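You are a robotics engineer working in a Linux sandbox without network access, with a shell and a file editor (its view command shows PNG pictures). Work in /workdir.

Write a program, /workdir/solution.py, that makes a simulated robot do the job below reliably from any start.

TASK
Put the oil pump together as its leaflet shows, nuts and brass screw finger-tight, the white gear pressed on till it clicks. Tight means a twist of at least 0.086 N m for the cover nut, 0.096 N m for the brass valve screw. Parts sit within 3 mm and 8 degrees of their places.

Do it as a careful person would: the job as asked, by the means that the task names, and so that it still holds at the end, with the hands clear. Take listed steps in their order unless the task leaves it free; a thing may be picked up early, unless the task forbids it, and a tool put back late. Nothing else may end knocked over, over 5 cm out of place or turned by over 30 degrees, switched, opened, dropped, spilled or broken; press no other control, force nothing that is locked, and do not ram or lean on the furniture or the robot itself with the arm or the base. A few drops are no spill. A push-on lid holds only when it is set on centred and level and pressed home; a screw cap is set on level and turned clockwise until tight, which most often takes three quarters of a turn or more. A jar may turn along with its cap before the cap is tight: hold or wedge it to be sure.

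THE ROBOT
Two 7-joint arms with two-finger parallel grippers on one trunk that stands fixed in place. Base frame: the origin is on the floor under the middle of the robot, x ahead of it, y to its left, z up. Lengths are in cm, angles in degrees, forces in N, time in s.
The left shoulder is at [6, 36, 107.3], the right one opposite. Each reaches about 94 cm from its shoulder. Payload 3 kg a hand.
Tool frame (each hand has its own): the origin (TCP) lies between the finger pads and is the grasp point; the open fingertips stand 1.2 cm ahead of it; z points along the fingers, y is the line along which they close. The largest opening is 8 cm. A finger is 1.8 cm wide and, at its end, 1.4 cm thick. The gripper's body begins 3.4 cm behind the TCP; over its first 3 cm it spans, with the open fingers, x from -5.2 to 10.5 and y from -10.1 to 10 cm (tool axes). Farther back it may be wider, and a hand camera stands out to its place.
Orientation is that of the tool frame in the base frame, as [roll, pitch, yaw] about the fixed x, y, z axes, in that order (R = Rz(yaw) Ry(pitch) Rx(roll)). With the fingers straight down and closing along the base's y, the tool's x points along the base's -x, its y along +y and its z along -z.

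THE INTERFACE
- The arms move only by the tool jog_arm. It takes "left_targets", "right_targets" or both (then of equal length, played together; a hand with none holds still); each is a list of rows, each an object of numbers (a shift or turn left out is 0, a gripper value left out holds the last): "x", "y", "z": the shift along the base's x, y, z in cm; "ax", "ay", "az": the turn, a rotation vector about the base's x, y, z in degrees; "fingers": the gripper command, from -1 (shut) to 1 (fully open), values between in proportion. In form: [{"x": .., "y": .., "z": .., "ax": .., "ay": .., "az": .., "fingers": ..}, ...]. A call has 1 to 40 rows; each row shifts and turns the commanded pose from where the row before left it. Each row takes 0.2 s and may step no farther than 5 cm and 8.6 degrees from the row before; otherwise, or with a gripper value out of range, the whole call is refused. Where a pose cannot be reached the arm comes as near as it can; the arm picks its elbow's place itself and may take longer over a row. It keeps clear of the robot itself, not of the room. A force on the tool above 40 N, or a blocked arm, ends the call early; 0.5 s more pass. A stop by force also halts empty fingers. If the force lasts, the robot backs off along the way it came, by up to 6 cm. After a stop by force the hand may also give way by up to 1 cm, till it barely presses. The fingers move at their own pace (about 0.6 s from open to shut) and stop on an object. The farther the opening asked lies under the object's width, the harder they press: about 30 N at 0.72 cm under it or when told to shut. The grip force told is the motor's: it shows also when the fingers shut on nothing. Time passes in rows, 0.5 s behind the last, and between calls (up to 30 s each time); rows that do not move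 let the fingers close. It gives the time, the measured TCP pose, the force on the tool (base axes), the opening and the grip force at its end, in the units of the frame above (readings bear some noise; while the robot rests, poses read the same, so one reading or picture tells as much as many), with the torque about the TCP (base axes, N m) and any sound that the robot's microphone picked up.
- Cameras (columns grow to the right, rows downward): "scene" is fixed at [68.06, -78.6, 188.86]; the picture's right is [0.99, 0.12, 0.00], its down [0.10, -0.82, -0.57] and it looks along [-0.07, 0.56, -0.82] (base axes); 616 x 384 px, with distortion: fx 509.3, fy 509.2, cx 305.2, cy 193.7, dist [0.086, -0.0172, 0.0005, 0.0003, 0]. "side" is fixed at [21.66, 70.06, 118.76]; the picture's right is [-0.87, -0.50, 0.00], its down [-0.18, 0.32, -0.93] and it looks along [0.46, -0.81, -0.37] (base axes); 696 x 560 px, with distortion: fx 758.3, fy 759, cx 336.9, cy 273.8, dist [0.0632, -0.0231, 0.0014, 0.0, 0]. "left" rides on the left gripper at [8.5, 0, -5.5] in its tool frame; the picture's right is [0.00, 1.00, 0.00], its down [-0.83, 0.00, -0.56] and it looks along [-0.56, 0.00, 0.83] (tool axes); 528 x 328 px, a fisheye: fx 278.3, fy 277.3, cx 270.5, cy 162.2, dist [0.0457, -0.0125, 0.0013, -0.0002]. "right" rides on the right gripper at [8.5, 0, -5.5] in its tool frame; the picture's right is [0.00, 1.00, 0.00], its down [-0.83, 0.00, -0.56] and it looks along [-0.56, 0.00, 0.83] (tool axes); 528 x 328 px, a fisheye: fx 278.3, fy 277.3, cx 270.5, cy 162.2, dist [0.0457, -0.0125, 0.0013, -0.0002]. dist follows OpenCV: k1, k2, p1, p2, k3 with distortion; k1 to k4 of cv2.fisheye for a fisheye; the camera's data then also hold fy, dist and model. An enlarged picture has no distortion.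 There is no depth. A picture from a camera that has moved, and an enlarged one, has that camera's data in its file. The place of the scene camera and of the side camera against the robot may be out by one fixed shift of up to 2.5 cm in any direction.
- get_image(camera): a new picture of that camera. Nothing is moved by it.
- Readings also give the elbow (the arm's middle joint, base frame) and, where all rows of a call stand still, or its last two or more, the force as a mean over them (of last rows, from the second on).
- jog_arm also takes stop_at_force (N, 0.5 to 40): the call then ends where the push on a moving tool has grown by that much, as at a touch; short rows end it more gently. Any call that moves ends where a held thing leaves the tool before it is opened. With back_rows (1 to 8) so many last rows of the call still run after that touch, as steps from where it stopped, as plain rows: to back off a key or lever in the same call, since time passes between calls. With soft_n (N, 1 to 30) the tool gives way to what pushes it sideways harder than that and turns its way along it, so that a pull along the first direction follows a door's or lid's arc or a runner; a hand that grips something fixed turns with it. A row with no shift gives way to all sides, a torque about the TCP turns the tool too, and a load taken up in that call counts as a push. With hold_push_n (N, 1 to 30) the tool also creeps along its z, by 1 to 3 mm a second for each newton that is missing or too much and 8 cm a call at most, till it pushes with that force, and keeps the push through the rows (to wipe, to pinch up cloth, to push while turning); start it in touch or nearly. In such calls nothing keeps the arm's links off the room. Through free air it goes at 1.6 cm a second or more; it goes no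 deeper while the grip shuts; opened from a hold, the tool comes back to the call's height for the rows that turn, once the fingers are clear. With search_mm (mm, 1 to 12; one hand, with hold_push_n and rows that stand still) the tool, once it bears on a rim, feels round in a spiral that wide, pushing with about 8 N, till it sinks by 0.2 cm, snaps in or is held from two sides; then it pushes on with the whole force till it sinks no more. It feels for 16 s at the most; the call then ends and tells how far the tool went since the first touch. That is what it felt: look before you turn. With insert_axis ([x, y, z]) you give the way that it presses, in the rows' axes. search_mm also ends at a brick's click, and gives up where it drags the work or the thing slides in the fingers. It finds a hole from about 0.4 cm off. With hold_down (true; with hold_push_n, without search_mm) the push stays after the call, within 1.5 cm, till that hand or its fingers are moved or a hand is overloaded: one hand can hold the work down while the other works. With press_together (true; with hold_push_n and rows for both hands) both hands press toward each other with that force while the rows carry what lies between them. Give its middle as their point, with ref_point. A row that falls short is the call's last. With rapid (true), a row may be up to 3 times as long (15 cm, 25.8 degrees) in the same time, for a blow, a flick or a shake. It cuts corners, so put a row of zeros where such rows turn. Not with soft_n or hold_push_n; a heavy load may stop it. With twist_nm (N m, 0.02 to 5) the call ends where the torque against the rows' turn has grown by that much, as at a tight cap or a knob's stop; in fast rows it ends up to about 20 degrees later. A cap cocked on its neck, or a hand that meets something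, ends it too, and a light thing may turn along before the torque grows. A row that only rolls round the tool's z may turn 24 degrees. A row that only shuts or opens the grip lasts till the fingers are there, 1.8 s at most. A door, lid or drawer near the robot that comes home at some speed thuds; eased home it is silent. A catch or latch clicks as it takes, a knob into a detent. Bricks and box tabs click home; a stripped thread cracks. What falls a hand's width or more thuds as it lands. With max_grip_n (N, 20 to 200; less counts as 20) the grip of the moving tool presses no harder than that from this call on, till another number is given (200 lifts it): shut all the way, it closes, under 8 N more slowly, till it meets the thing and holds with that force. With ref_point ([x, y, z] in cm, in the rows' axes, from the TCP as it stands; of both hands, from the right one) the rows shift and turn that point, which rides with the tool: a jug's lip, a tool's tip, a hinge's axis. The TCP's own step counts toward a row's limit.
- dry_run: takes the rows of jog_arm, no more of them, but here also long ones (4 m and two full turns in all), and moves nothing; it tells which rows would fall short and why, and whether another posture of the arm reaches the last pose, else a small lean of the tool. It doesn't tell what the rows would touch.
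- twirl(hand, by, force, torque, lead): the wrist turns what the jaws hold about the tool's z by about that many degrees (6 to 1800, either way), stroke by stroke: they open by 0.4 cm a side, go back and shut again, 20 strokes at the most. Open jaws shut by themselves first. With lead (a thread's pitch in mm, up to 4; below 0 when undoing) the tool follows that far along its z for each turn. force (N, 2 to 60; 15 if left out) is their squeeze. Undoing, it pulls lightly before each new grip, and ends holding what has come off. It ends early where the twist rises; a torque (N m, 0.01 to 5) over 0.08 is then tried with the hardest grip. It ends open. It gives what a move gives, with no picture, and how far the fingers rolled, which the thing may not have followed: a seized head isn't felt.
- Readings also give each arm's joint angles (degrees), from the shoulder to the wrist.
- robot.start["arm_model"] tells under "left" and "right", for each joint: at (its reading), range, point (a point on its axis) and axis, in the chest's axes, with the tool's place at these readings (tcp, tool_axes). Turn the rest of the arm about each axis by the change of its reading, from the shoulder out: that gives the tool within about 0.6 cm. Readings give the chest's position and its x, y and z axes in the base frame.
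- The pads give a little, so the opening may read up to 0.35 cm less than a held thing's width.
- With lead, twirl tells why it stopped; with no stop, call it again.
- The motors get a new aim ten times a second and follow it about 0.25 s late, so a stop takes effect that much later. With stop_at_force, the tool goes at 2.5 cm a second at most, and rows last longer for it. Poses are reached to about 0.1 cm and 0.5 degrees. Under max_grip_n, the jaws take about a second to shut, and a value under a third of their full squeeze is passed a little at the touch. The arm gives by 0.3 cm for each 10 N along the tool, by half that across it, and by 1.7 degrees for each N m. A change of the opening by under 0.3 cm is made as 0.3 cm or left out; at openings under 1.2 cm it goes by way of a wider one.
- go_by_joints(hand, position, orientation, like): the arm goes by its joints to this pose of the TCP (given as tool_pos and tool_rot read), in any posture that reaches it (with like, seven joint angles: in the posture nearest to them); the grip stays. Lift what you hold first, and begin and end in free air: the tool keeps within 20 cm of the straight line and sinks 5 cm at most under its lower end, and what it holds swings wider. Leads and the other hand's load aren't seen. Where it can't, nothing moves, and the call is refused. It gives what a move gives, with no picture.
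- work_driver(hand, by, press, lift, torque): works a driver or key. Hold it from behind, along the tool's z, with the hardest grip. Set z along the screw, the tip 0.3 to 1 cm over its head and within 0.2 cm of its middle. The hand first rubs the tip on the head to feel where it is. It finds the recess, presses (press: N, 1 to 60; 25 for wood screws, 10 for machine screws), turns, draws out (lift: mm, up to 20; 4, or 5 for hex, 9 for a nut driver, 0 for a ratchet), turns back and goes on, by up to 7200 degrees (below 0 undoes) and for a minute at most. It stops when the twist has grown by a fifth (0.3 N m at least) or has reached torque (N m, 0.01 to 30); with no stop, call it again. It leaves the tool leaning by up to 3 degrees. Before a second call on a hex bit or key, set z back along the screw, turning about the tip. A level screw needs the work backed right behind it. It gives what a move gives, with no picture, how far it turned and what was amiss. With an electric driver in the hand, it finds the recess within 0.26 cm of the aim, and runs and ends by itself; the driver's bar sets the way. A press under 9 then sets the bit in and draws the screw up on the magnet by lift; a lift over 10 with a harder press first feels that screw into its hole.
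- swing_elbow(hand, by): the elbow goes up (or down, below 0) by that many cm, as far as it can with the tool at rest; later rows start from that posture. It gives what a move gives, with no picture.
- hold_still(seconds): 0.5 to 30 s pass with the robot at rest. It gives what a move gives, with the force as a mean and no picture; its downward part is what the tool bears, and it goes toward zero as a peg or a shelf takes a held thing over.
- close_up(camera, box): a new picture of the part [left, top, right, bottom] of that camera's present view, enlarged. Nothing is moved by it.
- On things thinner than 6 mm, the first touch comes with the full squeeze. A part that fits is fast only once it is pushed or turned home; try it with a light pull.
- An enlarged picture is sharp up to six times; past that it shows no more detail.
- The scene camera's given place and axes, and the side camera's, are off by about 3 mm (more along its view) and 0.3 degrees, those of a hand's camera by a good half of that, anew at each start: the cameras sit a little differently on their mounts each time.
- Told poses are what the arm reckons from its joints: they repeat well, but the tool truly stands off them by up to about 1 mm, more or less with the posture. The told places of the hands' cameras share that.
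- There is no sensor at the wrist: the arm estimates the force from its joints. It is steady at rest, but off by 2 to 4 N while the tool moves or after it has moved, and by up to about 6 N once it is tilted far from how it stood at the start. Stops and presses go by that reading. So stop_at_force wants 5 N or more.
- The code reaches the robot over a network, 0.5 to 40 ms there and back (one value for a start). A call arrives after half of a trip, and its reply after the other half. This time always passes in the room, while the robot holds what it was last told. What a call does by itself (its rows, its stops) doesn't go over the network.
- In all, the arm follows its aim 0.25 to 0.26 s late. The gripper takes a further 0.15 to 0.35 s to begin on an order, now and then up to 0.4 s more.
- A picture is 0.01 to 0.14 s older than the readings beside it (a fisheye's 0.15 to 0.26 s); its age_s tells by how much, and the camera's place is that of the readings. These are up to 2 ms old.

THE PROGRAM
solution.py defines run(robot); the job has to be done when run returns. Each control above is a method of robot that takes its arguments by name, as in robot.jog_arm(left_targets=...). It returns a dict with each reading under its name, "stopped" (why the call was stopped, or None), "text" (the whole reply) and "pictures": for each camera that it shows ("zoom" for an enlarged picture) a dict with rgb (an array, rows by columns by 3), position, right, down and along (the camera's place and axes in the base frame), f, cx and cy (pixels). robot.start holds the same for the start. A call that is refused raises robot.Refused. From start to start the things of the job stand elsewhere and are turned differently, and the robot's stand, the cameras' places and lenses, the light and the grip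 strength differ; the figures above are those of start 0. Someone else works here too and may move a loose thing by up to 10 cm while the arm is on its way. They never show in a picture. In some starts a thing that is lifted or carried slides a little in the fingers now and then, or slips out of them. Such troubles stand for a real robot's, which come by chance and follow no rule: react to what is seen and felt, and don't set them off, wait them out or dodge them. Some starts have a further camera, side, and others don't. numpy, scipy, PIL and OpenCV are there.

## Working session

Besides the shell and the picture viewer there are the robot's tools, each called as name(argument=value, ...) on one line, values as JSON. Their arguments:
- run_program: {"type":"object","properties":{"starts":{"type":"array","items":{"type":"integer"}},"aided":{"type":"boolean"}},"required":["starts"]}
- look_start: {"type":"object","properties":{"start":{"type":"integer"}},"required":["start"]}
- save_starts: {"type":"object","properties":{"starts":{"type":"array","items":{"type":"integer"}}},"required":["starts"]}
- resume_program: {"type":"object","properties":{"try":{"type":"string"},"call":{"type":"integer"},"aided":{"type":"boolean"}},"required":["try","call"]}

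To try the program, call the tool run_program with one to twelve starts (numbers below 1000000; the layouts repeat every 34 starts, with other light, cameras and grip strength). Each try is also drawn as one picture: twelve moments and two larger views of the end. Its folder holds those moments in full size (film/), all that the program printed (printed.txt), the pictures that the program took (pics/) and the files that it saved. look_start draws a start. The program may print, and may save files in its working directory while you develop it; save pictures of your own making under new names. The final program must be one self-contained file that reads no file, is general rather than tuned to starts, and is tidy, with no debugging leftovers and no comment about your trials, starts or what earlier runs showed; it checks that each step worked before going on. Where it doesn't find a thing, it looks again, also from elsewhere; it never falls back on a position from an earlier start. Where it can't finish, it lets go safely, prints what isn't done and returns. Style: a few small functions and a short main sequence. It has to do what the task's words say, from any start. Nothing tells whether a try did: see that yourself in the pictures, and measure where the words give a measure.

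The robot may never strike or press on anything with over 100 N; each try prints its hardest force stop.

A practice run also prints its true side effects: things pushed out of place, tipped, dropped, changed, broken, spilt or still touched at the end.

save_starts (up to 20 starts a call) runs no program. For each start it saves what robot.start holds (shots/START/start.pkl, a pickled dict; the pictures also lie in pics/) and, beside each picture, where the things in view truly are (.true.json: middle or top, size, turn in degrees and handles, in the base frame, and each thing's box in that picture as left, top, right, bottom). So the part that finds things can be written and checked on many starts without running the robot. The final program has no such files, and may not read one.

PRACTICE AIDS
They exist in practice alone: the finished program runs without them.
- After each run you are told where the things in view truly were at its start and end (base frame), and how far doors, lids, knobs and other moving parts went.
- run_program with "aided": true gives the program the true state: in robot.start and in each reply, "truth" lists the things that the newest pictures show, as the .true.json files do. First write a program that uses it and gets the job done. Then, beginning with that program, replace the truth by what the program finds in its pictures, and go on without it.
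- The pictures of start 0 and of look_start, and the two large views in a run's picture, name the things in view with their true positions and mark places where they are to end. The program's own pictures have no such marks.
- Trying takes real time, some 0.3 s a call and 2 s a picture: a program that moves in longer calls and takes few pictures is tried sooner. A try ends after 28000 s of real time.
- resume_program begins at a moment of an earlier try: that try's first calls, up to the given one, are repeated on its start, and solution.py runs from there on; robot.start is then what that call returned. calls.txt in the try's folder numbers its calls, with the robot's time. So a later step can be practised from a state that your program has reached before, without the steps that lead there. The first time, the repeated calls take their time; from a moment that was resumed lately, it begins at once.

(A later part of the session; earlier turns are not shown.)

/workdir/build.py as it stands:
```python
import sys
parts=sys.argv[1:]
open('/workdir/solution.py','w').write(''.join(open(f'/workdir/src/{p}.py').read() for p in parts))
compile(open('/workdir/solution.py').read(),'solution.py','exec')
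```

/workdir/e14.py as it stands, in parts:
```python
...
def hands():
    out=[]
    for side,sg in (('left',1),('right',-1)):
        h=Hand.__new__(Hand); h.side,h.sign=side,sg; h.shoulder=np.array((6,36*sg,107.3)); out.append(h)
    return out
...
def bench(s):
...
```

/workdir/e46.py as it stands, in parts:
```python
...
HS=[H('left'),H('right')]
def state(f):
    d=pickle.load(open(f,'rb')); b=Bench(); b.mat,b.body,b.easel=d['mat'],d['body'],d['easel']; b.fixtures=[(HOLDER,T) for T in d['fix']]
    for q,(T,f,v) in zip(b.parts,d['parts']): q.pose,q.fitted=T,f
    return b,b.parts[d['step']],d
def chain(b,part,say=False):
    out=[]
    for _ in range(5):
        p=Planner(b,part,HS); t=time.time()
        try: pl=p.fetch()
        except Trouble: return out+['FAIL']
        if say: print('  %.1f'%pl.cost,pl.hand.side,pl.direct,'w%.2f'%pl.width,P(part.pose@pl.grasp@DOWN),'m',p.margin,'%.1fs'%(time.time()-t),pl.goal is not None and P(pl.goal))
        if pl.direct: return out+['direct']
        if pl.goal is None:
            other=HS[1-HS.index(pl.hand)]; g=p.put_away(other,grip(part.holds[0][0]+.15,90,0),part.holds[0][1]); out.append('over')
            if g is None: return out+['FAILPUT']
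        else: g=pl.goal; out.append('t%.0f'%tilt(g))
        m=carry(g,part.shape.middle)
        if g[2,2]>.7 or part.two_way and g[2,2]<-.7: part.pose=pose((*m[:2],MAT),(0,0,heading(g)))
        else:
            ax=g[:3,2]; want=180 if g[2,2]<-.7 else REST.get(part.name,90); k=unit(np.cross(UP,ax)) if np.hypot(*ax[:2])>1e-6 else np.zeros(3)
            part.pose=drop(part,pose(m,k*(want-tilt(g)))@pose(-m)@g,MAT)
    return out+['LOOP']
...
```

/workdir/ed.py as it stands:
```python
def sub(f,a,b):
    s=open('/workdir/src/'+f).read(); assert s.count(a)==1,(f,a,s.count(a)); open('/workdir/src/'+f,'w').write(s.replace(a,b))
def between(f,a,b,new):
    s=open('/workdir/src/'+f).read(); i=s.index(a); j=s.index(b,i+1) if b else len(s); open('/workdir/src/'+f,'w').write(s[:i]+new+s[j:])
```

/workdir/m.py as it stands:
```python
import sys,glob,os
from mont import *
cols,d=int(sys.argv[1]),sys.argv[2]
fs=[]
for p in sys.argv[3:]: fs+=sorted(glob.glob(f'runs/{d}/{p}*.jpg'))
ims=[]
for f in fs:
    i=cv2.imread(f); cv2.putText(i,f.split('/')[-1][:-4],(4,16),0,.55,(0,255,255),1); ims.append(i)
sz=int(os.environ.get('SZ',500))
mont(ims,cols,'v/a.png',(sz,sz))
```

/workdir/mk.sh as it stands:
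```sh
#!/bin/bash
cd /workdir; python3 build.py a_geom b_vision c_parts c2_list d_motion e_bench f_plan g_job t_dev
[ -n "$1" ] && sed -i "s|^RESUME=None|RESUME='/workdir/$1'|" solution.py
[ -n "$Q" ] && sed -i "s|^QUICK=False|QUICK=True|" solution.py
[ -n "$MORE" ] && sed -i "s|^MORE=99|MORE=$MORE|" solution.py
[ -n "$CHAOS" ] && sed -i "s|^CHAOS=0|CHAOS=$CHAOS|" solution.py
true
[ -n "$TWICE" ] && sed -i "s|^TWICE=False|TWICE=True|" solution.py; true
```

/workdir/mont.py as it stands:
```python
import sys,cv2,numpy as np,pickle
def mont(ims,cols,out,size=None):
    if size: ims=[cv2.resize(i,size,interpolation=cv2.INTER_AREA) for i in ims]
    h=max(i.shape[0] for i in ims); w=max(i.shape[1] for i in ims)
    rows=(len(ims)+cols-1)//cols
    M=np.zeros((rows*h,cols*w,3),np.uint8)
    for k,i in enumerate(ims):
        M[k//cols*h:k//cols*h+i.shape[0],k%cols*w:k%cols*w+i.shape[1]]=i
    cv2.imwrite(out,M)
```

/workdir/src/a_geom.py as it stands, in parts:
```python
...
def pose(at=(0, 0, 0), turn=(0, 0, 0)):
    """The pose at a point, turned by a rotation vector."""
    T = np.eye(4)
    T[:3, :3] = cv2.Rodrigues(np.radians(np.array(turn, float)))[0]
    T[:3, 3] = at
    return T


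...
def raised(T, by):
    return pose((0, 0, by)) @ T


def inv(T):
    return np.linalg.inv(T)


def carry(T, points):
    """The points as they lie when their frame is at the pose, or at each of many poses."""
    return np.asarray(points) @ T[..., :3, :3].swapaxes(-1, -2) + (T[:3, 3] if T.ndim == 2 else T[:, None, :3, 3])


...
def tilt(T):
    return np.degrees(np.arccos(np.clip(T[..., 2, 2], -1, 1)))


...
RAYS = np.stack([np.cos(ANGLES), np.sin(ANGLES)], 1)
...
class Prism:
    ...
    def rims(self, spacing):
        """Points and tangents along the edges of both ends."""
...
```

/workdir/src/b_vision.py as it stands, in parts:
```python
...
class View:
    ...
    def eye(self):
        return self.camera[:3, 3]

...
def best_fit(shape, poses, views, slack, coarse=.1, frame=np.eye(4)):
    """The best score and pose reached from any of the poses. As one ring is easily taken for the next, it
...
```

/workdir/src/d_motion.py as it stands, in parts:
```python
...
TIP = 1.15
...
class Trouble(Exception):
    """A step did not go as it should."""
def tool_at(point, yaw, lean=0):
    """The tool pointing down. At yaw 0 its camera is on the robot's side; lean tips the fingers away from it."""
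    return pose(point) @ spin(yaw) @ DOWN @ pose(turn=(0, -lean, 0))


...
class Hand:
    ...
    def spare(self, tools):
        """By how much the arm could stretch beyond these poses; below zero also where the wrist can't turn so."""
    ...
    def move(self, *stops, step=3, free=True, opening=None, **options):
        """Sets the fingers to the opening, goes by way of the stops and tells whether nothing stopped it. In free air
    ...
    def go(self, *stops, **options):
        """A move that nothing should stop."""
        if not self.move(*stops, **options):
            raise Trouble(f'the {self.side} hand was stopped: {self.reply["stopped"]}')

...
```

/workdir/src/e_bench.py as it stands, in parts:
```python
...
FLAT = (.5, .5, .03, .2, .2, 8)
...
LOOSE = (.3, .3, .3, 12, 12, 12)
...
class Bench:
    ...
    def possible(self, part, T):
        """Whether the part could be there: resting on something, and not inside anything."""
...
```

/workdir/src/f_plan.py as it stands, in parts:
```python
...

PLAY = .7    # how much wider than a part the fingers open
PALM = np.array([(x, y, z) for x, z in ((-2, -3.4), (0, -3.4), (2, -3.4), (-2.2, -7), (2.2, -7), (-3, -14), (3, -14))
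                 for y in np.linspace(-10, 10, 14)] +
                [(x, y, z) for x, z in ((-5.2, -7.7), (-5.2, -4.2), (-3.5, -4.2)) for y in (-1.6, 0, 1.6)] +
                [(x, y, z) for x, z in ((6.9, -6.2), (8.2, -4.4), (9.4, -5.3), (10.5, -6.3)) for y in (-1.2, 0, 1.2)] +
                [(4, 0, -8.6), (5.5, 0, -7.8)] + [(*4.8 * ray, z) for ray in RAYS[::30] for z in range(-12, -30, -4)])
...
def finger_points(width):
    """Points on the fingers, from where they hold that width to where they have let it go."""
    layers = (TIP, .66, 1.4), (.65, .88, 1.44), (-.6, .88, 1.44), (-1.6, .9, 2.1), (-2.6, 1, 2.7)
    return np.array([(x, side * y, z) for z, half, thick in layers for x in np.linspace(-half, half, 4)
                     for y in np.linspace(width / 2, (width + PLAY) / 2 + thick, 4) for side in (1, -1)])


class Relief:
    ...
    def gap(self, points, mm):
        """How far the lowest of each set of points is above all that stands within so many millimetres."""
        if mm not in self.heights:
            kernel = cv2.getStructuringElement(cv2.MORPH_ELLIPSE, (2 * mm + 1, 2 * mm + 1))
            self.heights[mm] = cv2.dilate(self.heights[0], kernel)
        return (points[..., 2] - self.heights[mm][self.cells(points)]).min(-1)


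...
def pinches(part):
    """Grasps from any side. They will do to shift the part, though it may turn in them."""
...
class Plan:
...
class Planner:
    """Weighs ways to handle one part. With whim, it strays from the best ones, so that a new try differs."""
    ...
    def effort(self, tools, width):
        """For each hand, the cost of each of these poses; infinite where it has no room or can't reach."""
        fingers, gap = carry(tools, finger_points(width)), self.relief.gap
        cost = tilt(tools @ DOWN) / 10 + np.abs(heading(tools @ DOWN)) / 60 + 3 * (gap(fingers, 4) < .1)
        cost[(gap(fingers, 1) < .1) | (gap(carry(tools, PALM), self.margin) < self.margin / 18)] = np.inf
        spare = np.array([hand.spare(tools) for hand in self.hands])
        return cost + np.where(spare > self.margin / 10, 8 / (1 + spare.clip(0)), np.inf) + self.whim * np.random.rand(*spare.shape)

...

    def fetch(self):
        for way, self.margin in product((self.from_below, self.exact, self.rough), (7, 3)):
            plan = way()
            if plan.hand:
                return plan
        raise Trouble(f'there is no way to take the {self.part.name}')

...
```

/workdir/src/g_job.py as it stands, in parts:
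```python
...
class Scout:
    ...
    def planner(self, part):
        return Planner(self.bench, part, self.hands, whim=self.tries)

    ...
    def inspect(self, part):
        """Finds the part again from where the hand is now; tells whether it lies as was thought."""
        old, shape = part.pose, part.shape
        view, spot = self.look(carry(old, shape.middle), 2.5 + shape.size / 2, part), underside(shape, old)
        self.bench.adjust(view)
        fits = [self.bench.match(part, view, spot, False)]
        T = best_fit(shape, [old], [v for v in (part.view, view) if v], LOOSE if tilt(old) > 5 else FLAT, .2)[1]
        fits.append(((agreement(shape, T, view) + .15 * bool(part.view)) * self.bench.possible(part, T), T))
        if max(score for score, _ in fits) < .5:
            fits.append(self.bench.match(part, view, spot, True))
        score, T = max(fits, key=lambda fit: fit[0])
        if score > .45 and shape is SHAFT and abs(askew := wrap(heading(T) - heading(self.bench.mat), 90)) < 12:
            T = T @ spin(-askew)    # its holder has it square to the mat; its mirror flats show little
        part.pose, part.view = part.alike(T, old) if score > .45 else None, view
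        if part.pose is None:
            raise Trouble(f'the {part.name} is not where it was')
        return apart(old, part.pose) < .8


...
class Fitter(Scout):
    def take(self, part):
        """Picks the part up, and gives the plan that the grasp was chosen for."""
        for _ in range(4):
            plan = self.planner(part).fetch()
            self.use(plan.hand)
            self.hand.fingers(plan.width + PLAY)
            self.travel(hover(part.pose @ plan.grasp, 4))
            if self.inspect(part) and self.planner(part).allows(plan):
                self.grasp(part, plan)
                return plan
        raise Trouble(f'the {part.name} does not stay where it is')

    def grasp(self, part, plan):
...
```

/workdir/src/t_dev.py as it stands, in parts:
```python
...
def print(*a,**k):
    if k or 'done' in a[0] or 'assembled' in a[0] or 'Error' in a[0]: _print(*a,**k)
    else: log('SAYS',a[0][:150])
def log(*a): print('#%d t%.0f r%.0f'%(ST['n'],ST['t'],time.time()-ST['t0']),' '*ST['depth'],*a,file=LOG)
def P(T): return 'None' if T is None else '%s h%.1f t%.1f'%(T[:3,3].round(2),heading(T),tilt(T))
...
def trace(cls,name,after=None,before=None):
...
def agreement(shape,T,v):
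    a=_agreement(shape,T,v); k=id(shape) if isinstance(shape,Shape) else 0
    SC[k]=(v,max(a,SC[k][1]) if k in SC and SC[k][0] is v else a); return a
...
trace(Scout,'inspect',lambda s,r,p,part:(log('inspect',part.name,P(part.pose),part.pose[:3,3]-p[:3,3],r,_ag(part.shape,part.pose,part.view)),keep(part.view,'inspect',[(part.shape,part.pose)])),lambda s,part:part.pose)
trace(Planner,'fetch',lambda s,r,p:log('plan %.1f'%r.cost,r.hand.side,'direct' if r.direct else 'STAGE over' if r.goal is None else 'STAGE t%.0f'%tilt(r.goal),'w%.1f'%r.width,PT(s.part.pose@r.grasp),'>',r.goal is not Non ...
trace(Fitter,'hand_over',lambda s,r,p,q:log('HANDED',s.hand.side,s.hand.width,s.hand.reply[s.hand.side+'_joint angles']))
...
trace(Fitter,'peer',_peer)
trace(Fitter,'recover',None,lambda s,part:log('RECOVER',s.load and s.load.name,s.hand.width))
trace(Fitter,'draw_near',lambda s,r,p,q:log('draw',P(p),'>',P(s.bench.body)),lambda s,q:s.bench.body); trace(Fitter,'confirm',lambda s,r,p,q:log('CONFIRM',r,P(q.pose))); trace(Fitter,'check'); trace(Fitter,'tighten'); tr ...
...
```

```bash
cd /workdir; python3 - <<'E'
from ed import *
sub('g_job.py',"""        T = best_fit(shape, [old], [v for v in (part.view, view) if v], LOOSE if tilt(old) > 5 else FLAT, .2)[1]
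        fits.append(((agreement(shape, T, view) + .15 * bool(part.view)) * self.bench.possible(part, T), T))
""","""        for earlier in [[]] + [[part.view]] * bool(part.view):
            T = best_fit(shape, [old], earlier + [view], LOOSE if tilt(old) > 5 else FLAT, .2)[1]
            fits.append(((agreement(shape, T, view) + .15 * len(earlier)) * self.bench.possible(part, T), T))
""")
E
cat > e48.py <<'E'
exec(open("e46.py").read().split("if __name__")[0])
for f in ('runs/038_start124/state_460.pkl','runs/037_start200/state_2532.pkl','runs/037_start210/state_1576.pkl'):
    b,part,d=state(f); T=inv(b.body)@part.pose; print(f,part.name,'mid',carry(T,part.shape.middle).round(2),'axis',part.pose[:3,2].round(2),'easel',carry(inv(b.easel),carry(part.pose,part.shape.middle)).round(1),'mat',carry(inv(b.mat),carry(part.pose,part.shape.middle)).round(1))
    p=Planner(b,part,HS); p.margin=3
    for tools,w,c in pinches(part):
        t=part.pose@tools; a=p.relief.gap(carry(t,finger_points(w)),1); bb=p.relief.gap(carry(t,PALM),3); sp=np.max([h.spare(t) for h in HS],0)
        m=np.minimum(np.minimum(a-.1,bb-.17),sp-.3); k=m.argmax()
        if m[k]>-.8: print('   y',t[0,:3,1].round(2),'w%.2f c%.0f'%(w,c.min()),'finger %.2f palm %.2f spare %.1f'%(a[k],bb[k],sp[k]),'best finger %.2f'%a.max(),'z',t[k,:3,2].round(2))
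E
python3 e48.py
```

```text
runs/038_start124/state_460.pkl cover nut mid [  9.69 -21.36  -0.45] axis [ 0.11  0.99 -0.04] easel [  1.  -21.6   0.8] mat [ 12.4 -20.6  -0.4]
   y [-0.96  0.26  0.14] w1.70 c-1 finger -0.53 palm -0.16 spare 0.7 best finger -0.22 z [ 0.01  0.51 -0.86]
runs/037_start200/state_2532.pkl cover nut mid [-2.33 -3.84  1.99] axis [ 0.98  0.17 -0.04] easel [-10.   -2.8   3.2] mat [ 0.9 -2.8  2. ]
   y [-0.5   0.86  0.14] w1.76 c4 finger -0.21 palm 1.22 spare 7.1 best finger -0.21 z [ 0.23  0.28 -0.93]
runs/037_start210/state_1576.pkl cover nut mid [  7.44 -22.15   0.46] axis [-0.01  1.   -0.09] easel [ -0.5 -18.1   1.6] mat [ 10.6 -21.4   0.4]
   y [-0.  1.  0.] w1.24 c0 finger -0.02 palm 0.10 spare 10.6 best finger 0.31 z [ 0.17 -0.   -0.98]
   y [ 0.    0.99 -0.14] w1.19 c-0 finger -0.35 palm -0.19 spare 10.2 best finger -0.02 z [ 0.17 -0.14 -0.98]
   y [-0.    0.99  0.14] w1.42 c15 finger -0.43 palm -0.25 spare 10.9 best finger -0.10 z [ 0.17  0.14 -0.98]
   y [ 0.    0.96 -0.28] w1.37 c14 finger -0.61 palm -0.51 spare 9.6 best finger -0.29 z [ 0.17 -0.27 -0.95]
   y [-0.26  0.97  0.  ] w1.45 c15 finger -0.11 palm 0.01 spare 10.8 best finger -0.05 z [ 0.17  0.04 -0.98]
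   y [-0.26  0.96 -0.14] w1.44 c15 finger -0.40 palm 0.22 spare 11.1 best finger -0.18 z [ 0.2  -0.09 -0.98]
   y [-0.26  0.96  0.14] w1.53 c14 finger -0.48 palm -0.29 spare 10.4 best finger -0.43 z [ 0.13  0.18 -0.98]
   y [-0.25  0.93 -0.28] w1.50 c15 finger -0.64 palm 0.36 spare 10.9 best finger -0.40 z [ 0.24 -0.22 -0.95]
   y [-0.26 -0.97  0.  ] w1.49 c15 finger -0.32 palm 0.70 spare 13.1 best finger -0.05 z [ 0.33 -0.09 -0.94]
   y [-0.26 -0.96 -0.14] w1.55 c14 finger -0.48 palm 0.15 spare 11.6 best finger -0.26 z [ 0.2   0.09 -0.98]
   y [-0.25 -0.93 -0.28] w1.62 c11 finger -0.70 palm -0.13 spare 15.6 best finger -0.61 z [ 0.68  0.04 -0.74]
```

```bash
cd /workdir; python3 - <<'E'
from ed import *
sub('f_plan.py',"""PLAY = .7    # how much wider than a part the fingers open
""","""PLAY = .7       # how much wider than a part the fingers open
SHUT = -PLAY    # the width for which they don't open at all
""")
sub('f_plan.py',"""    def fetch(self):
        for way, self.margin in product((self.from_below, self.exact, self.rough), (7, 3)):
""","""    def dragged(self):
        \"\"\"A way to set the shut fingertips on a cornered part and drag it into the open.\"\"\"
        part, gap, best = self.part, self.relief.gap, Plan()
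        points = carry(part.pose, part.shape.rims[:, :3])
        crest = points[points[:, 2] > points[:, 2].max() - .05]
        top = min(crest, key=lambda point: np.linalg.norm(point - crest.mean(0)))
        ways = np.array(list(product(range(-150, 151, 15), range(-30, 41, 10), (0, -.9, .9))))
        tools = np.array([tool_at(top, yaw, lean) @ pose((-.66 * np.sign(lean), aside, -TIP)) for yaw, lean, aside in ways])
        costs = self.effort(tools, SHUT) + np.abs(ways[:, 2])
        for shift in 3 * RAYS[::15] @ np.eye(2, 3):
            if min(gap(points + share * shift, 0) for share in (.3, .6, 1)) > -.3:
                cramped = sum(gap(points + shift, mm) < -.3 for mm in range(5, 30, 4))
                total = costs + self.effort(pose(shift) @ tools, SHUT) + 4 * cramped - np.abs(tools[:, :3, 1] @ shift)
                h, k = np.unravel_index(total.argmin(), total.shape)
                if total[h, k] < best.cost:
                    best = Plan(total[h, k], self.hands[h], inv(part.pose) @ tools[k], SHUT, pose(shift) @ part.pose)
        return best

    def fetch(self):
        for way, self.margin in product((self.from_below, self.exact, self.rough, self.dragged), (7, 3)):
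""")
sub('g_job.py',"""        for _ in range(4):
            plan = self.planner(part).fetch()""","""        for _ in range(6):
            plan = self.planner(part).fetch()""")
sub('g_job.py',"""                self.grasp(part, plan)
                return plan
        raise Trouble(f'the {part.name} does not stay where it is')
""","""                if plan.width != SHUT:
                    self.grasp(part, plan)
                    return plan
                self.drag(part, plan)
        raise Trouble(f'the {part.name} can not be got hold of')

    def drag(self, part, plan):
        hand, tool = self.hand, part.pose @ plan.grasp
        hand.go(raised(tool, 1), step=1)
        hand.move(raised(tool, -.3), step=.12, stop_at_force=6)
        pressed = raised(hand.pose, -.15)
        hand.move(pressed, pose((plan.goal - part.pose)[:3, 3] * (1, 1, 0)) @ pressed, step=.3, stop_at_force=18)
        hand.go(raised(hand.pose, 2.5), step=.5)
        part.pose, part.view = plan.goal, None
""")
sub('t_dev.py',"trace(Fitter,'recover'","trace(Fitter,'drag',lambda s,r,p,q,pl:log('DRAGGED',P(p),'>',P(q.pose)),lambda s,q,pl:q.pose)\ntrace(Fitter,'recover'")
sub('t_dev.py',"else 'STAGE t%.0f'%tilt(r.goal)","else 'STAGE drag' if r.width==SHUT else 'STAGE t%.0f'%tilt(r.goal)")
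s=open('e46.py').read()
s=s.replace("        if pl.goal is None:\n","        if pl.width==SHUT: part.pose=pl.goal; out.append('drag'); continue\n        if pl.goal is None:\n")
open('e46.py','w').write(s)
E
python3 - <<'E'
exec(open("/workdir/e46.py").read().split("if __name__")[0])
for f in ('runs/038_start124/state_460.pkl','runs/037_start200/state_2532.pkl','runs/037_start210/state_1576.pkl'):
    b,part,d=state(f); print(P(part.pose)); print(chain(b,part,True))
E
python3 e47.py 1 150
```

```text
[ 84.85 -26.11  74.82] yaw 107.7 tilt 92.2
  10.2 right False w-0.70 [ 84.84 -26.93  76.99] yaw 0.0 tilt 30.0 m 7 3.5s [ 86.35 -28.7   74.82] yaw 107.7 tilt 92.2
  52.2 right False w1.70 [ 86.18 -28.07  75.91] yaw -94.6 tilt 17.4 m 7 1.2s [ 73.03 -26.91  76.05] yaw -143.9 tilt 90.0
  20.5 right False w1.70 [ 72.3  -26.91  76.95] yaw 0.0 tilt 32.0 m 7 2.0s [ 72.48 -27.23  75.66] yaw 126.1 tilt 35.0
  7.5 right True w1.30 [ 72.39 -26.87  76.75] yaw -23.9 tilt 5.0 m 7 0.8s [3.6  0.   4.91] yaw 170.0 tilt 0.0
['drag', 't90', 't35', 'direct']
[77.8  -3.09 77.18] yaw 46.1 tilt 92.4
  16.6 right False w-0.70 [77.   -2.85 79.18] yaw 75.0 tilt 0.0 m 7 3.3s [74.8  -3.09 77.18] yaw 46.1 tilt 92.4
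  47.0 left False w1.70 [74.78 -3.09 78.15] yaw 9.7 tilt 12.6 m 7 1.5s [73.8  19.23 76.05] yaw -98.7 tilt 90.0
  21.1 left False w1.70 [73.14 18.57 76.78] yaw -135.0 tilt 47.0 m 7 2.1s [73.13 18.84 75.6 ] yaw 36.3 tilt 30.0
  11.3 left True w1.30 [72.92 18.78 76.87] yaw 6.3 tilt 25.0 m 7 0.9s [3.6  0.   4.91] yaw 30.0 tilt 0.0
['drag', 't90', 't30', 'direct']
[ 78.21 -26.86  75.61] yaw 123.7 tilt 95.0
['FAIL']
valve screw 180 at [4.6 3.4 3.1] axis [ 0. -0.] body [81. -9.] ['FAIL']
('cover', 180) 1 1
('cover nut', 102) 7 7
('cover nut', 180) 11 11
('drive gear', 180) 6 6
('inner rotor', 0) 5 5
('outer rotor', 0) 7 7
('relief plunger', 90) 4 4
('relief spring', 90) 7 7
('shaft', 92) 5 5
('valve screw', 90) 4 4
('valve screw', 180) 2 3
```

```bash
cd /workdir; python3 - <<'E'
from ed import *
sub('f_plan.py',"for share in (.3, .6, 1)) > -.3:","for share in (.3, .6, 1)) > min(gap(points, 0), 0) - .3:")
E
python3 - <<'E'
exec(open("/workdir/e46.py").read().split("if __name__")[0])
for f in ('runs/037_start210/state_1576.pkl',):
    b,part,d=state(f); print(P(part.pose),P(b.easel),P(b.mat)); print(chain(b,part,True))
    p=Planner(b,part,HS); pts=carry(part.pose,part.shape.rims[:,:3]); print([round(p.relief.gap(pts+(-s,0,0),0),2) for s in (0,.3,.9,1.8,3)])
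E
SZ=500 python3 m.py 3 037_start210 157
```

```text
[ 78.21 -26.86  75.61] yaw 123.7 tilt 95.0 [78.43 -8.18 73.98] yaw 0.8 tilt 0.0 [67.52 -4.93 75.18] yaw 0.1 tilt 0.1
  32.0 right False w-0.70 [ 78.22 -26.74  77.78] yaw -0.0 tilt 30.0 m 7 3.6s [ 78.21 -29.86  75.61] yaw 123.7 tilt 95.0
  55.3 right False w1.86 [ 78.35 -29.6   76.47] yaw 40.7 tilt 33.6 m 7 2.7s [ 66.1  -20.95  76.13] yaw -164.4 tilt 102.6
  19.0 right False w1.70 [ 65.23 -20.92  76.83] yaw -2.2 tilt 42.0 m 7 2.2s [ 63.88 -23.93  75.66] yaw -162.3 tilt 35.0
  5.2 right True w1.30 [ 63.56 -23.93  76.7 ] yaw -12.3 tilt 0.0 m 7 0.9s [3.6  0.   4.91] yaw -140.0 tilt 0.0
['drag', 't103', 't35', 'direct']
[np.float64(-0.01), np.float64(-0.01), np.float64(-0.01), np.float64(-0.01), np.float64(-0.01)]
```

```bash
cd /workdir; MORE=0 Q=1 ./mk.sh runs/038_start124/state_460.pkl
```

```text
(no output)
```

resume_program(try="038_start124", call=460)

```text
start 124: the program ran to its end; ended at 1603 s after 592 calls; force stops 0; side effects: none; picture: runs/039_start124/film.png
truly, at the start (base frame, cm): outer rotor middle [84.7, 21.6, 74.7], turned -72.0 degrees; inner rotor middle [69.2, 12.8, 75.9], turned 151.0 degrees; pump shaft middle [77.0, 21.5, 78.3], turned -90.0 degrees; pump cover middle [73.0, -30.1, 76.0], turned -32.0 degrees; relief plunger middle [75.9, 13.4, 76.1], turned 141.0 degrees; blue relief spring middle [66.7, 17.5, 76.1], turned 108.0 degrees; cover nut middle [72.9, -18.0, 75.7], turned 134.0 degrees; cover nut middle [85.9, -30.8, 74.5], turned -160.0 degrees; white drive gear middle [66.4, -17.5, 75.9], turned 30.0 degrees; brass valve screw middle [72.0, 21.3, 76.1], turned 94.0 degrees; oil pump body middle [75.7, -5.0, 78.2], turned -90.0 degrees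; oil pump leaflet middle [93.3, -3.7, 87.3], turned -90.0 degrees
truly, at the end (base frame, cm): outer rotor middle [75.5, -3.8, 78.5], turned -91.0 degrees; inner rotor middle [75.5, -4.1, 78.5], turned 89.0 degrees; pump shaft middle [75.5, -4.1, 79.5], turned -90.0 degrees; pump cover middle [75.5, -4.0, 80.0], turned -91.0 degrees; relief plunger middle [75.9, 13.4, 76.1], turned 141.0 degrees; blue relief spring middle [66.7, 17.5, 76.1], turned 108.0 degrees; cover nut middle [71.9, -4.0, 80.6], turned 117.0 degrees; cover nut middle [79.1, -4.1, 81.3], turned -55.0 degrees; white drive gear middle [66.4, -17.5, 75.9], turned 30.0 degrees; brass valve screw middle [72.0, 21.3, 76.1], turned 94.0 degrees; bucket tappet middle [48.7, -62.5, 75.1], turned -90.0 degrees; bucket tappet middle [54.5, -62.5, 75.1], turned -90.0 degrees; red exhaust camshaft middle [61.8, -66.5, 77.4], turned -90.0 degrees; blue inlet camshaft middle [70.2, -66.5, 77.4], turned -90.0 degrees; camshaft rest middle [66.0, -67.3, 75.5], turned -90.0 degrees
The oil pump is assembled.
```

```bash
cd /workdir; cut -c1-200 runs/039_start124/log.txt | grep -vE "watch|measure" | head -70
```

```text
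#464 t705 r486  ==== step 5 cover nut tries 0
#464 t705 r490    plan 10.2 right STAGE drag w-0.7 [ 84.84 -26.93  76.99] y0 l30 > [ 86.34 -29.53  76.99] y0 l30 margin 7
#468 t723 r497     adjust [72.44 -4.91 75.2 ] h-0.1 t0.0 [83.64 -3.79 74.01] h0.9 t0.1
#468 t723 r497    inspect cover nut [ 84.78 -26.15  74.85] h106.9 t92.7 [-0.072 -0.043  0.028] True 0.55
#470 t728 r500        ! jog_arm [84.74, -26.89, 77.09] [-0.6, -0.7, 2.1] ['stopped in row 13 (right hand): ']
#472 t734 r502    DRAGGED [ 84.78 -26.15  74.85] h106.9 t92.7 > [ 86.35 -28.7   74.82] h107.7 t92.2
#472 t734 r503    plan 52.2 right STAGE t90 w1.7 [ 86.18 -28.07  75.91] y-95 l17 > [ 72.39 -26.91  77.18] y-0 l15 margin 7
#476 t742 r507     adjust [72.44 -4.91 75.2 ] h-0.1 t0.0 [83.73 -3.97 74.01] h0.8 t0.1
#476 t742 r511     TROUBLE in inspect the cover nut is not where it was
#476 t742 r511  SAYS cover nut: the cover nut is not where it was
#476 t742 r511  RECOVER None 2.4
#481 t756 r519    locate True [72.61 -5.03 75.19] h-0.0 t0.0 [75.44 -4.15 75.21] h-1.5 t0.2 [83.53 -3.97 74.  ] h0.6 t0.1
#484 t762 r523    adjust [72.48 -5.03 75.19] h-0.0 t0.0 [83.57 -3.94 74.  ] h1.0 t0.1
#485 t762 r525   overview [75.52 -4.05 75.2 ] h-0.8 t0.1
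#485 t762 r525   survey
#551 t829 r724    second cover nut [ 85.61 -25.68  74.01] h-168.7 t1.0 > [ 85.62 -25.68  73.99] h-169.4 t0.8 0.55
#555 t836 r732    second cover nut [ 85.61 -25.67  74.01] h-168.6 t1.5 > [ 85.57 -25.71  73.98] h-168.6 t0.4 0.48
#559 t844 r740    second cover nut [ 85.6  -25.68  74.01] h11.8 t0.1 > [ 85.6  -25.68  74.01] h11.0 t0.6 0.55
#563 t854 r749    second cover nut [81.68  1.17 77.57] h-166.5 t122.6 > [81.92  1.15 77.2 ] h-174.7 t123.1 0.16
#566 t860 r756    second cover nut [73.03 -5.78 77.45] h-90.7 t108.2 > [73.41 -5.45 76.31] h-93.8 t116.2 0.00
#566 t860 r759   found cover nut [ 85.62 -25.68  73.99] h-169.4 t0.8 0.65
#566 t860 r760   found drive gear [ 66.39 -17.49  75.23] h15.1 t0.1 0.79
#566 t860 r760   found relief plunger [75.95 13.46 75.21] h-0.3 t0.0 0.65
#566 t860 r760   found relief spring [66.75 17.56 75.18] h1.2 t0.1 0.78
#566 t860 r760   found valve screw [72.11 21.2  75.21] h3.7 t0.1 0.72
#566 t860 r760  ==== step 5 cover nut tries 1
#566 t860 r760    plan 29.4 right direct w1.6 [ 85.47 -26.48  75.5 ] y-99 l25 > [78.31 -3.95 81.64] y169 l25 margin 7
#570 t875 r767     adjust [72.46 -5.03 75.19] h-0.0 t0.0 [83.74 -3.97 74.  ] h0.7 t0.1
#570 t875 r768    inspect cover nut [ 85.58 -25.73  74.06] h-169.6 t0.7 [-0.038 -0.049  0.068] True 0.49
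#573 t880 r771     TROUBLE in grasp the cover nut is not between the fingers
#573 t880 r771  SAYS cover nut: the cover nut is not between the fingers
#573 t880 r771  RECOVER None 2.23
#578 t892 r777    locate True [72.67 -5.01 75.19] h-0.1 t0.0 [75.45 -4.12 75.21] h-1.1 t0.2 [83.6  -3.98 74.  ] h0.6 t0.1
#581 t898 r780    adjust [72.54 -5.01 75.19] h-0.0 t0.0 [83.86 -3.89 74.  ] h0.3 t0.1
#582 t898 r781   overview [75.58 -4.06 75.22] h-0.8 t0.2
#582 t898 r781   survey
#616 t920 r812        ! swing_elbow [41.94, -44.9, 104.99] [0.0, 1.3, 0.5] ['right hand out of reach, approached as far as the arm can: row 1']
#629 t926 r845   found cover nut [ 85.63 -25.77  74.01] h11.0 t0.0 0.65
#629 t926 r845   found drive gear [ 66.43 -17.54  75.25] h15.1 t0.1 0.81
#629 t926 r845   found relief plunger [75.97 13.47 75.21] h-0.3 t0.1 0.69
#629 t926 r845   found relief spring [66.78 17.56 75.2 ] h0.7 t0.1 0.79
#629 t926 r845   found valve screw [72.11 21.29 75.18] h3.3 t0.1 0.74
#629 t926 r845  ==== step 5 cover nut tries 2
#629 t926 r846    plan 29.4 right direct w1.6 [ 85.51 -26.56  75.53] y-99 l25 > [78.36 -3.96 81.66] y169 l25 margin 7
#633 t963 r859    inspect cover nut [ 85.57 -25.73  74.01] h11.6 t0.0 [-0.058  0.043 -0.001] True 0.33
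#636 t968 r863     TROUBLE in grasp the cover nut is not between the fingers
#636 t968 r863  SAYS cover nut: the cover nut is not between the fingers
#636 t968 r863  RECOVER None 2.28
#641 t980 r871    locate True [72.64 -5.05 75.19] h-0.1 t0.0 [75.49 -4.16 75.21] h-1.1 t0.2 [83.59 -4.   74.  ] h0.6 t0.1
#644 t986 r875    adjust [72.5  -5.05 75.19] h0.0 t0.0 [83.6  -3.91 74.  ] h1.1 t0.1
#645 t986 r877   overview [75.53 -4.03 75.22] h-0.7 t0.2
#645 t986 r877   survey
#693 t1012 r942   found cover nut [ 85.58 -25.71  74.01] h10.9 t0.1 0.63
#693 t1012 r942   found drive gear [ 66.39 -17.49  75.21] h15.2 t0.0 0.78
#693 t1012 r942   found relief plunger [75.96 13.46 75.21] h-0.1 t0.1 0.61
#693 t1012 r942   found relief spring [66.75 17.55 75.18] h1.5 t0.2 0.77
#693 t1012 r942   found valve screw [72.05 21.28 75.22] h4.1 t0.1 0.72
#693 t1012 r942  ==== step 5 cover nut tries 3
#693 t1012 r942    plan 31.0 right direct w1.6 [ 85.45 -26.5   75.53] y-99 l25 > [78.31 -3.94 81.67] y169 l25 margin 7
#697 t1049 r960     adjust [72.45 -5.05 75.19] h-0.0 t0.0 [83.75 -3.94 74.  ] h0.7 t0.1
#697 t1049 r960    inspect cover nut [ 85.57 -25.71  74.02] h11.1 t0.1 [-0.01  -0.005  0.014] True 0.56
#700 t1054 r964     TROUBLE in grasp the cover nut is not between the fingers
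#700 t1054 r964  SAYS cover nut: the cover nut is not between the fingers
#700 t1054 r964  RECOVER None 2.3
#705 t1066 r972    locate True [72.64 -5.02 75.2 ] h-0.0 t0.0 [75.47 -4.14 75.21] h-1.5 t0.2 [83.57 -3.99 74.  ] h0.7 t0.1
#708 t1072 r976    adjust [72.51 -5.02 75.19] h-0.1 t0.0 [83.63 -3.95 74.  ] h1.0 t0.1
#709 t1072 r977   overview [75.57 -4.05 75.22] h-0.8 t0.2
#709 t1072 r977   survey
#774 t1096 r1063   found cover nut [ 85.6  -25.75  74.  ] h8.6 t0.0 0.66
#774 t1096 r1063   found drive gear [ 66.41 -17.52  75.22] h15.1 t0.1 0.77
```

```bash
cd /workdir; cut -c1-200 runs/039_start124/log.txt | grep -E "plan|TROUBLE|inspect|grasped|DRAG|set down|found cover|====" | tail -22; SZ=500 python3 m.py 4 039_start124 0468 0476 0570 0573 0636 0700 | tail -1
```

```text
#830 t1235 r1207   set down [ 85.58 -25.62  74.29] h11.4 t0.2
#914 t1357 r1435   found cover nut [ 85.61 -25.74  74.01] h174.0 t0.7 0.65
#914 t1357 r1435  ==== step 5 cover nut tries 5
#914 t1357 r1436    plan 30.9 right direct w1.3 [ 85.53 -26.62  75.5 ] y-96 l31 > [78.39 -3.64 81.66] y149 l30 margin 7
#918 t1378 r1445    inspect cover nut [ 85.58 -25.76  74.05] h174.1 t0.6 [-0.03  -0.027  0.04 ] True 0.63
#924 t1388 r1451    grasped w 1.22 two-view [0.005 0.008 0.026] 0.63
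#926 t1394 r1456    TROUBLE in put_in the right hand was stopped: stopped in row 15 (right hand): the held thing left the tool; the commanded pose is now the measured one
#986 t1475 r1634   found cover nut [ 83.62 -16.62  75.97] h-79.9 t149.6 0.62
#986 t1475 r1634  ==== step 5 cover nut tries 6
#986 t1475 r1636    plan 47.0 right STAGE t99 w1.7 [ 82.98 -16.68  76.45] y0 l30 > [ 73.11 -26.84  76.89] y-0 l25 margin 7
#989 t1487 r1641    inspect cover nut [ 83.54 -16.55  76.01] h-79.1 t149.8 [-0.074  0.064  0.041] True 0.45
#995 t1496 r1646    grasped w 1.56 two-view [ 0.128 -0.018 -0.057] 0.66
#999 t1505 r1653   set down [ 73.08 -26.77  76.09] h-127.4 t99.2
#999 t1505 r1655    plan 22.7 right STAGE t20 w1.7 [ 72.15 -27.12  76.64] y17 l34 > [ 72.67 -27.51  76.62] y-90 l45 margin 7
#1002 t1510 r1658    inspect cover nut [ 73.33 -27.06  76.03] h-154.8 t92.5 [ 0.173 -0.249 -0.017] False 0.68
#1002 t1510 r1660    plan 20.3 right STAGE t35 w1.7 [ 72.59 -27.09  76.86] y2 l32 > [ 72.57 -20.31  76.73] y90 l25 margin 7
#1005 t1515 r1664    inspect cover nut [ 73.36 -26.96  76.07] h-155.1 t92.3 [0.031 0.098 0.043] True 0.51
#1011 t1524 r1670    grasped w 1.48 two-view [-0.009 -0.08  -0.042] 0.76
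#1014 t1534 r1678   set down [ 72.57 -20.61  75.66] h-67.0 t35.0
#1014 t1534 r1679    plan 9.8 right direct w1.3 [ 72.58 -20.93  76.75] y83 l5 > [79.06 -4.12 81.7 ] y29 l5 margin 7
#1017 t1538 r1681    inspect cover nut [ 72.48 -20.62  75.24] h-64.7 t0.1 [-0.11   0.21   0.045] True 0.69
#1023 t1546 r1688    grasped w 1.26 two-view [ 0.028  0.141 -0.144] 0.77
```

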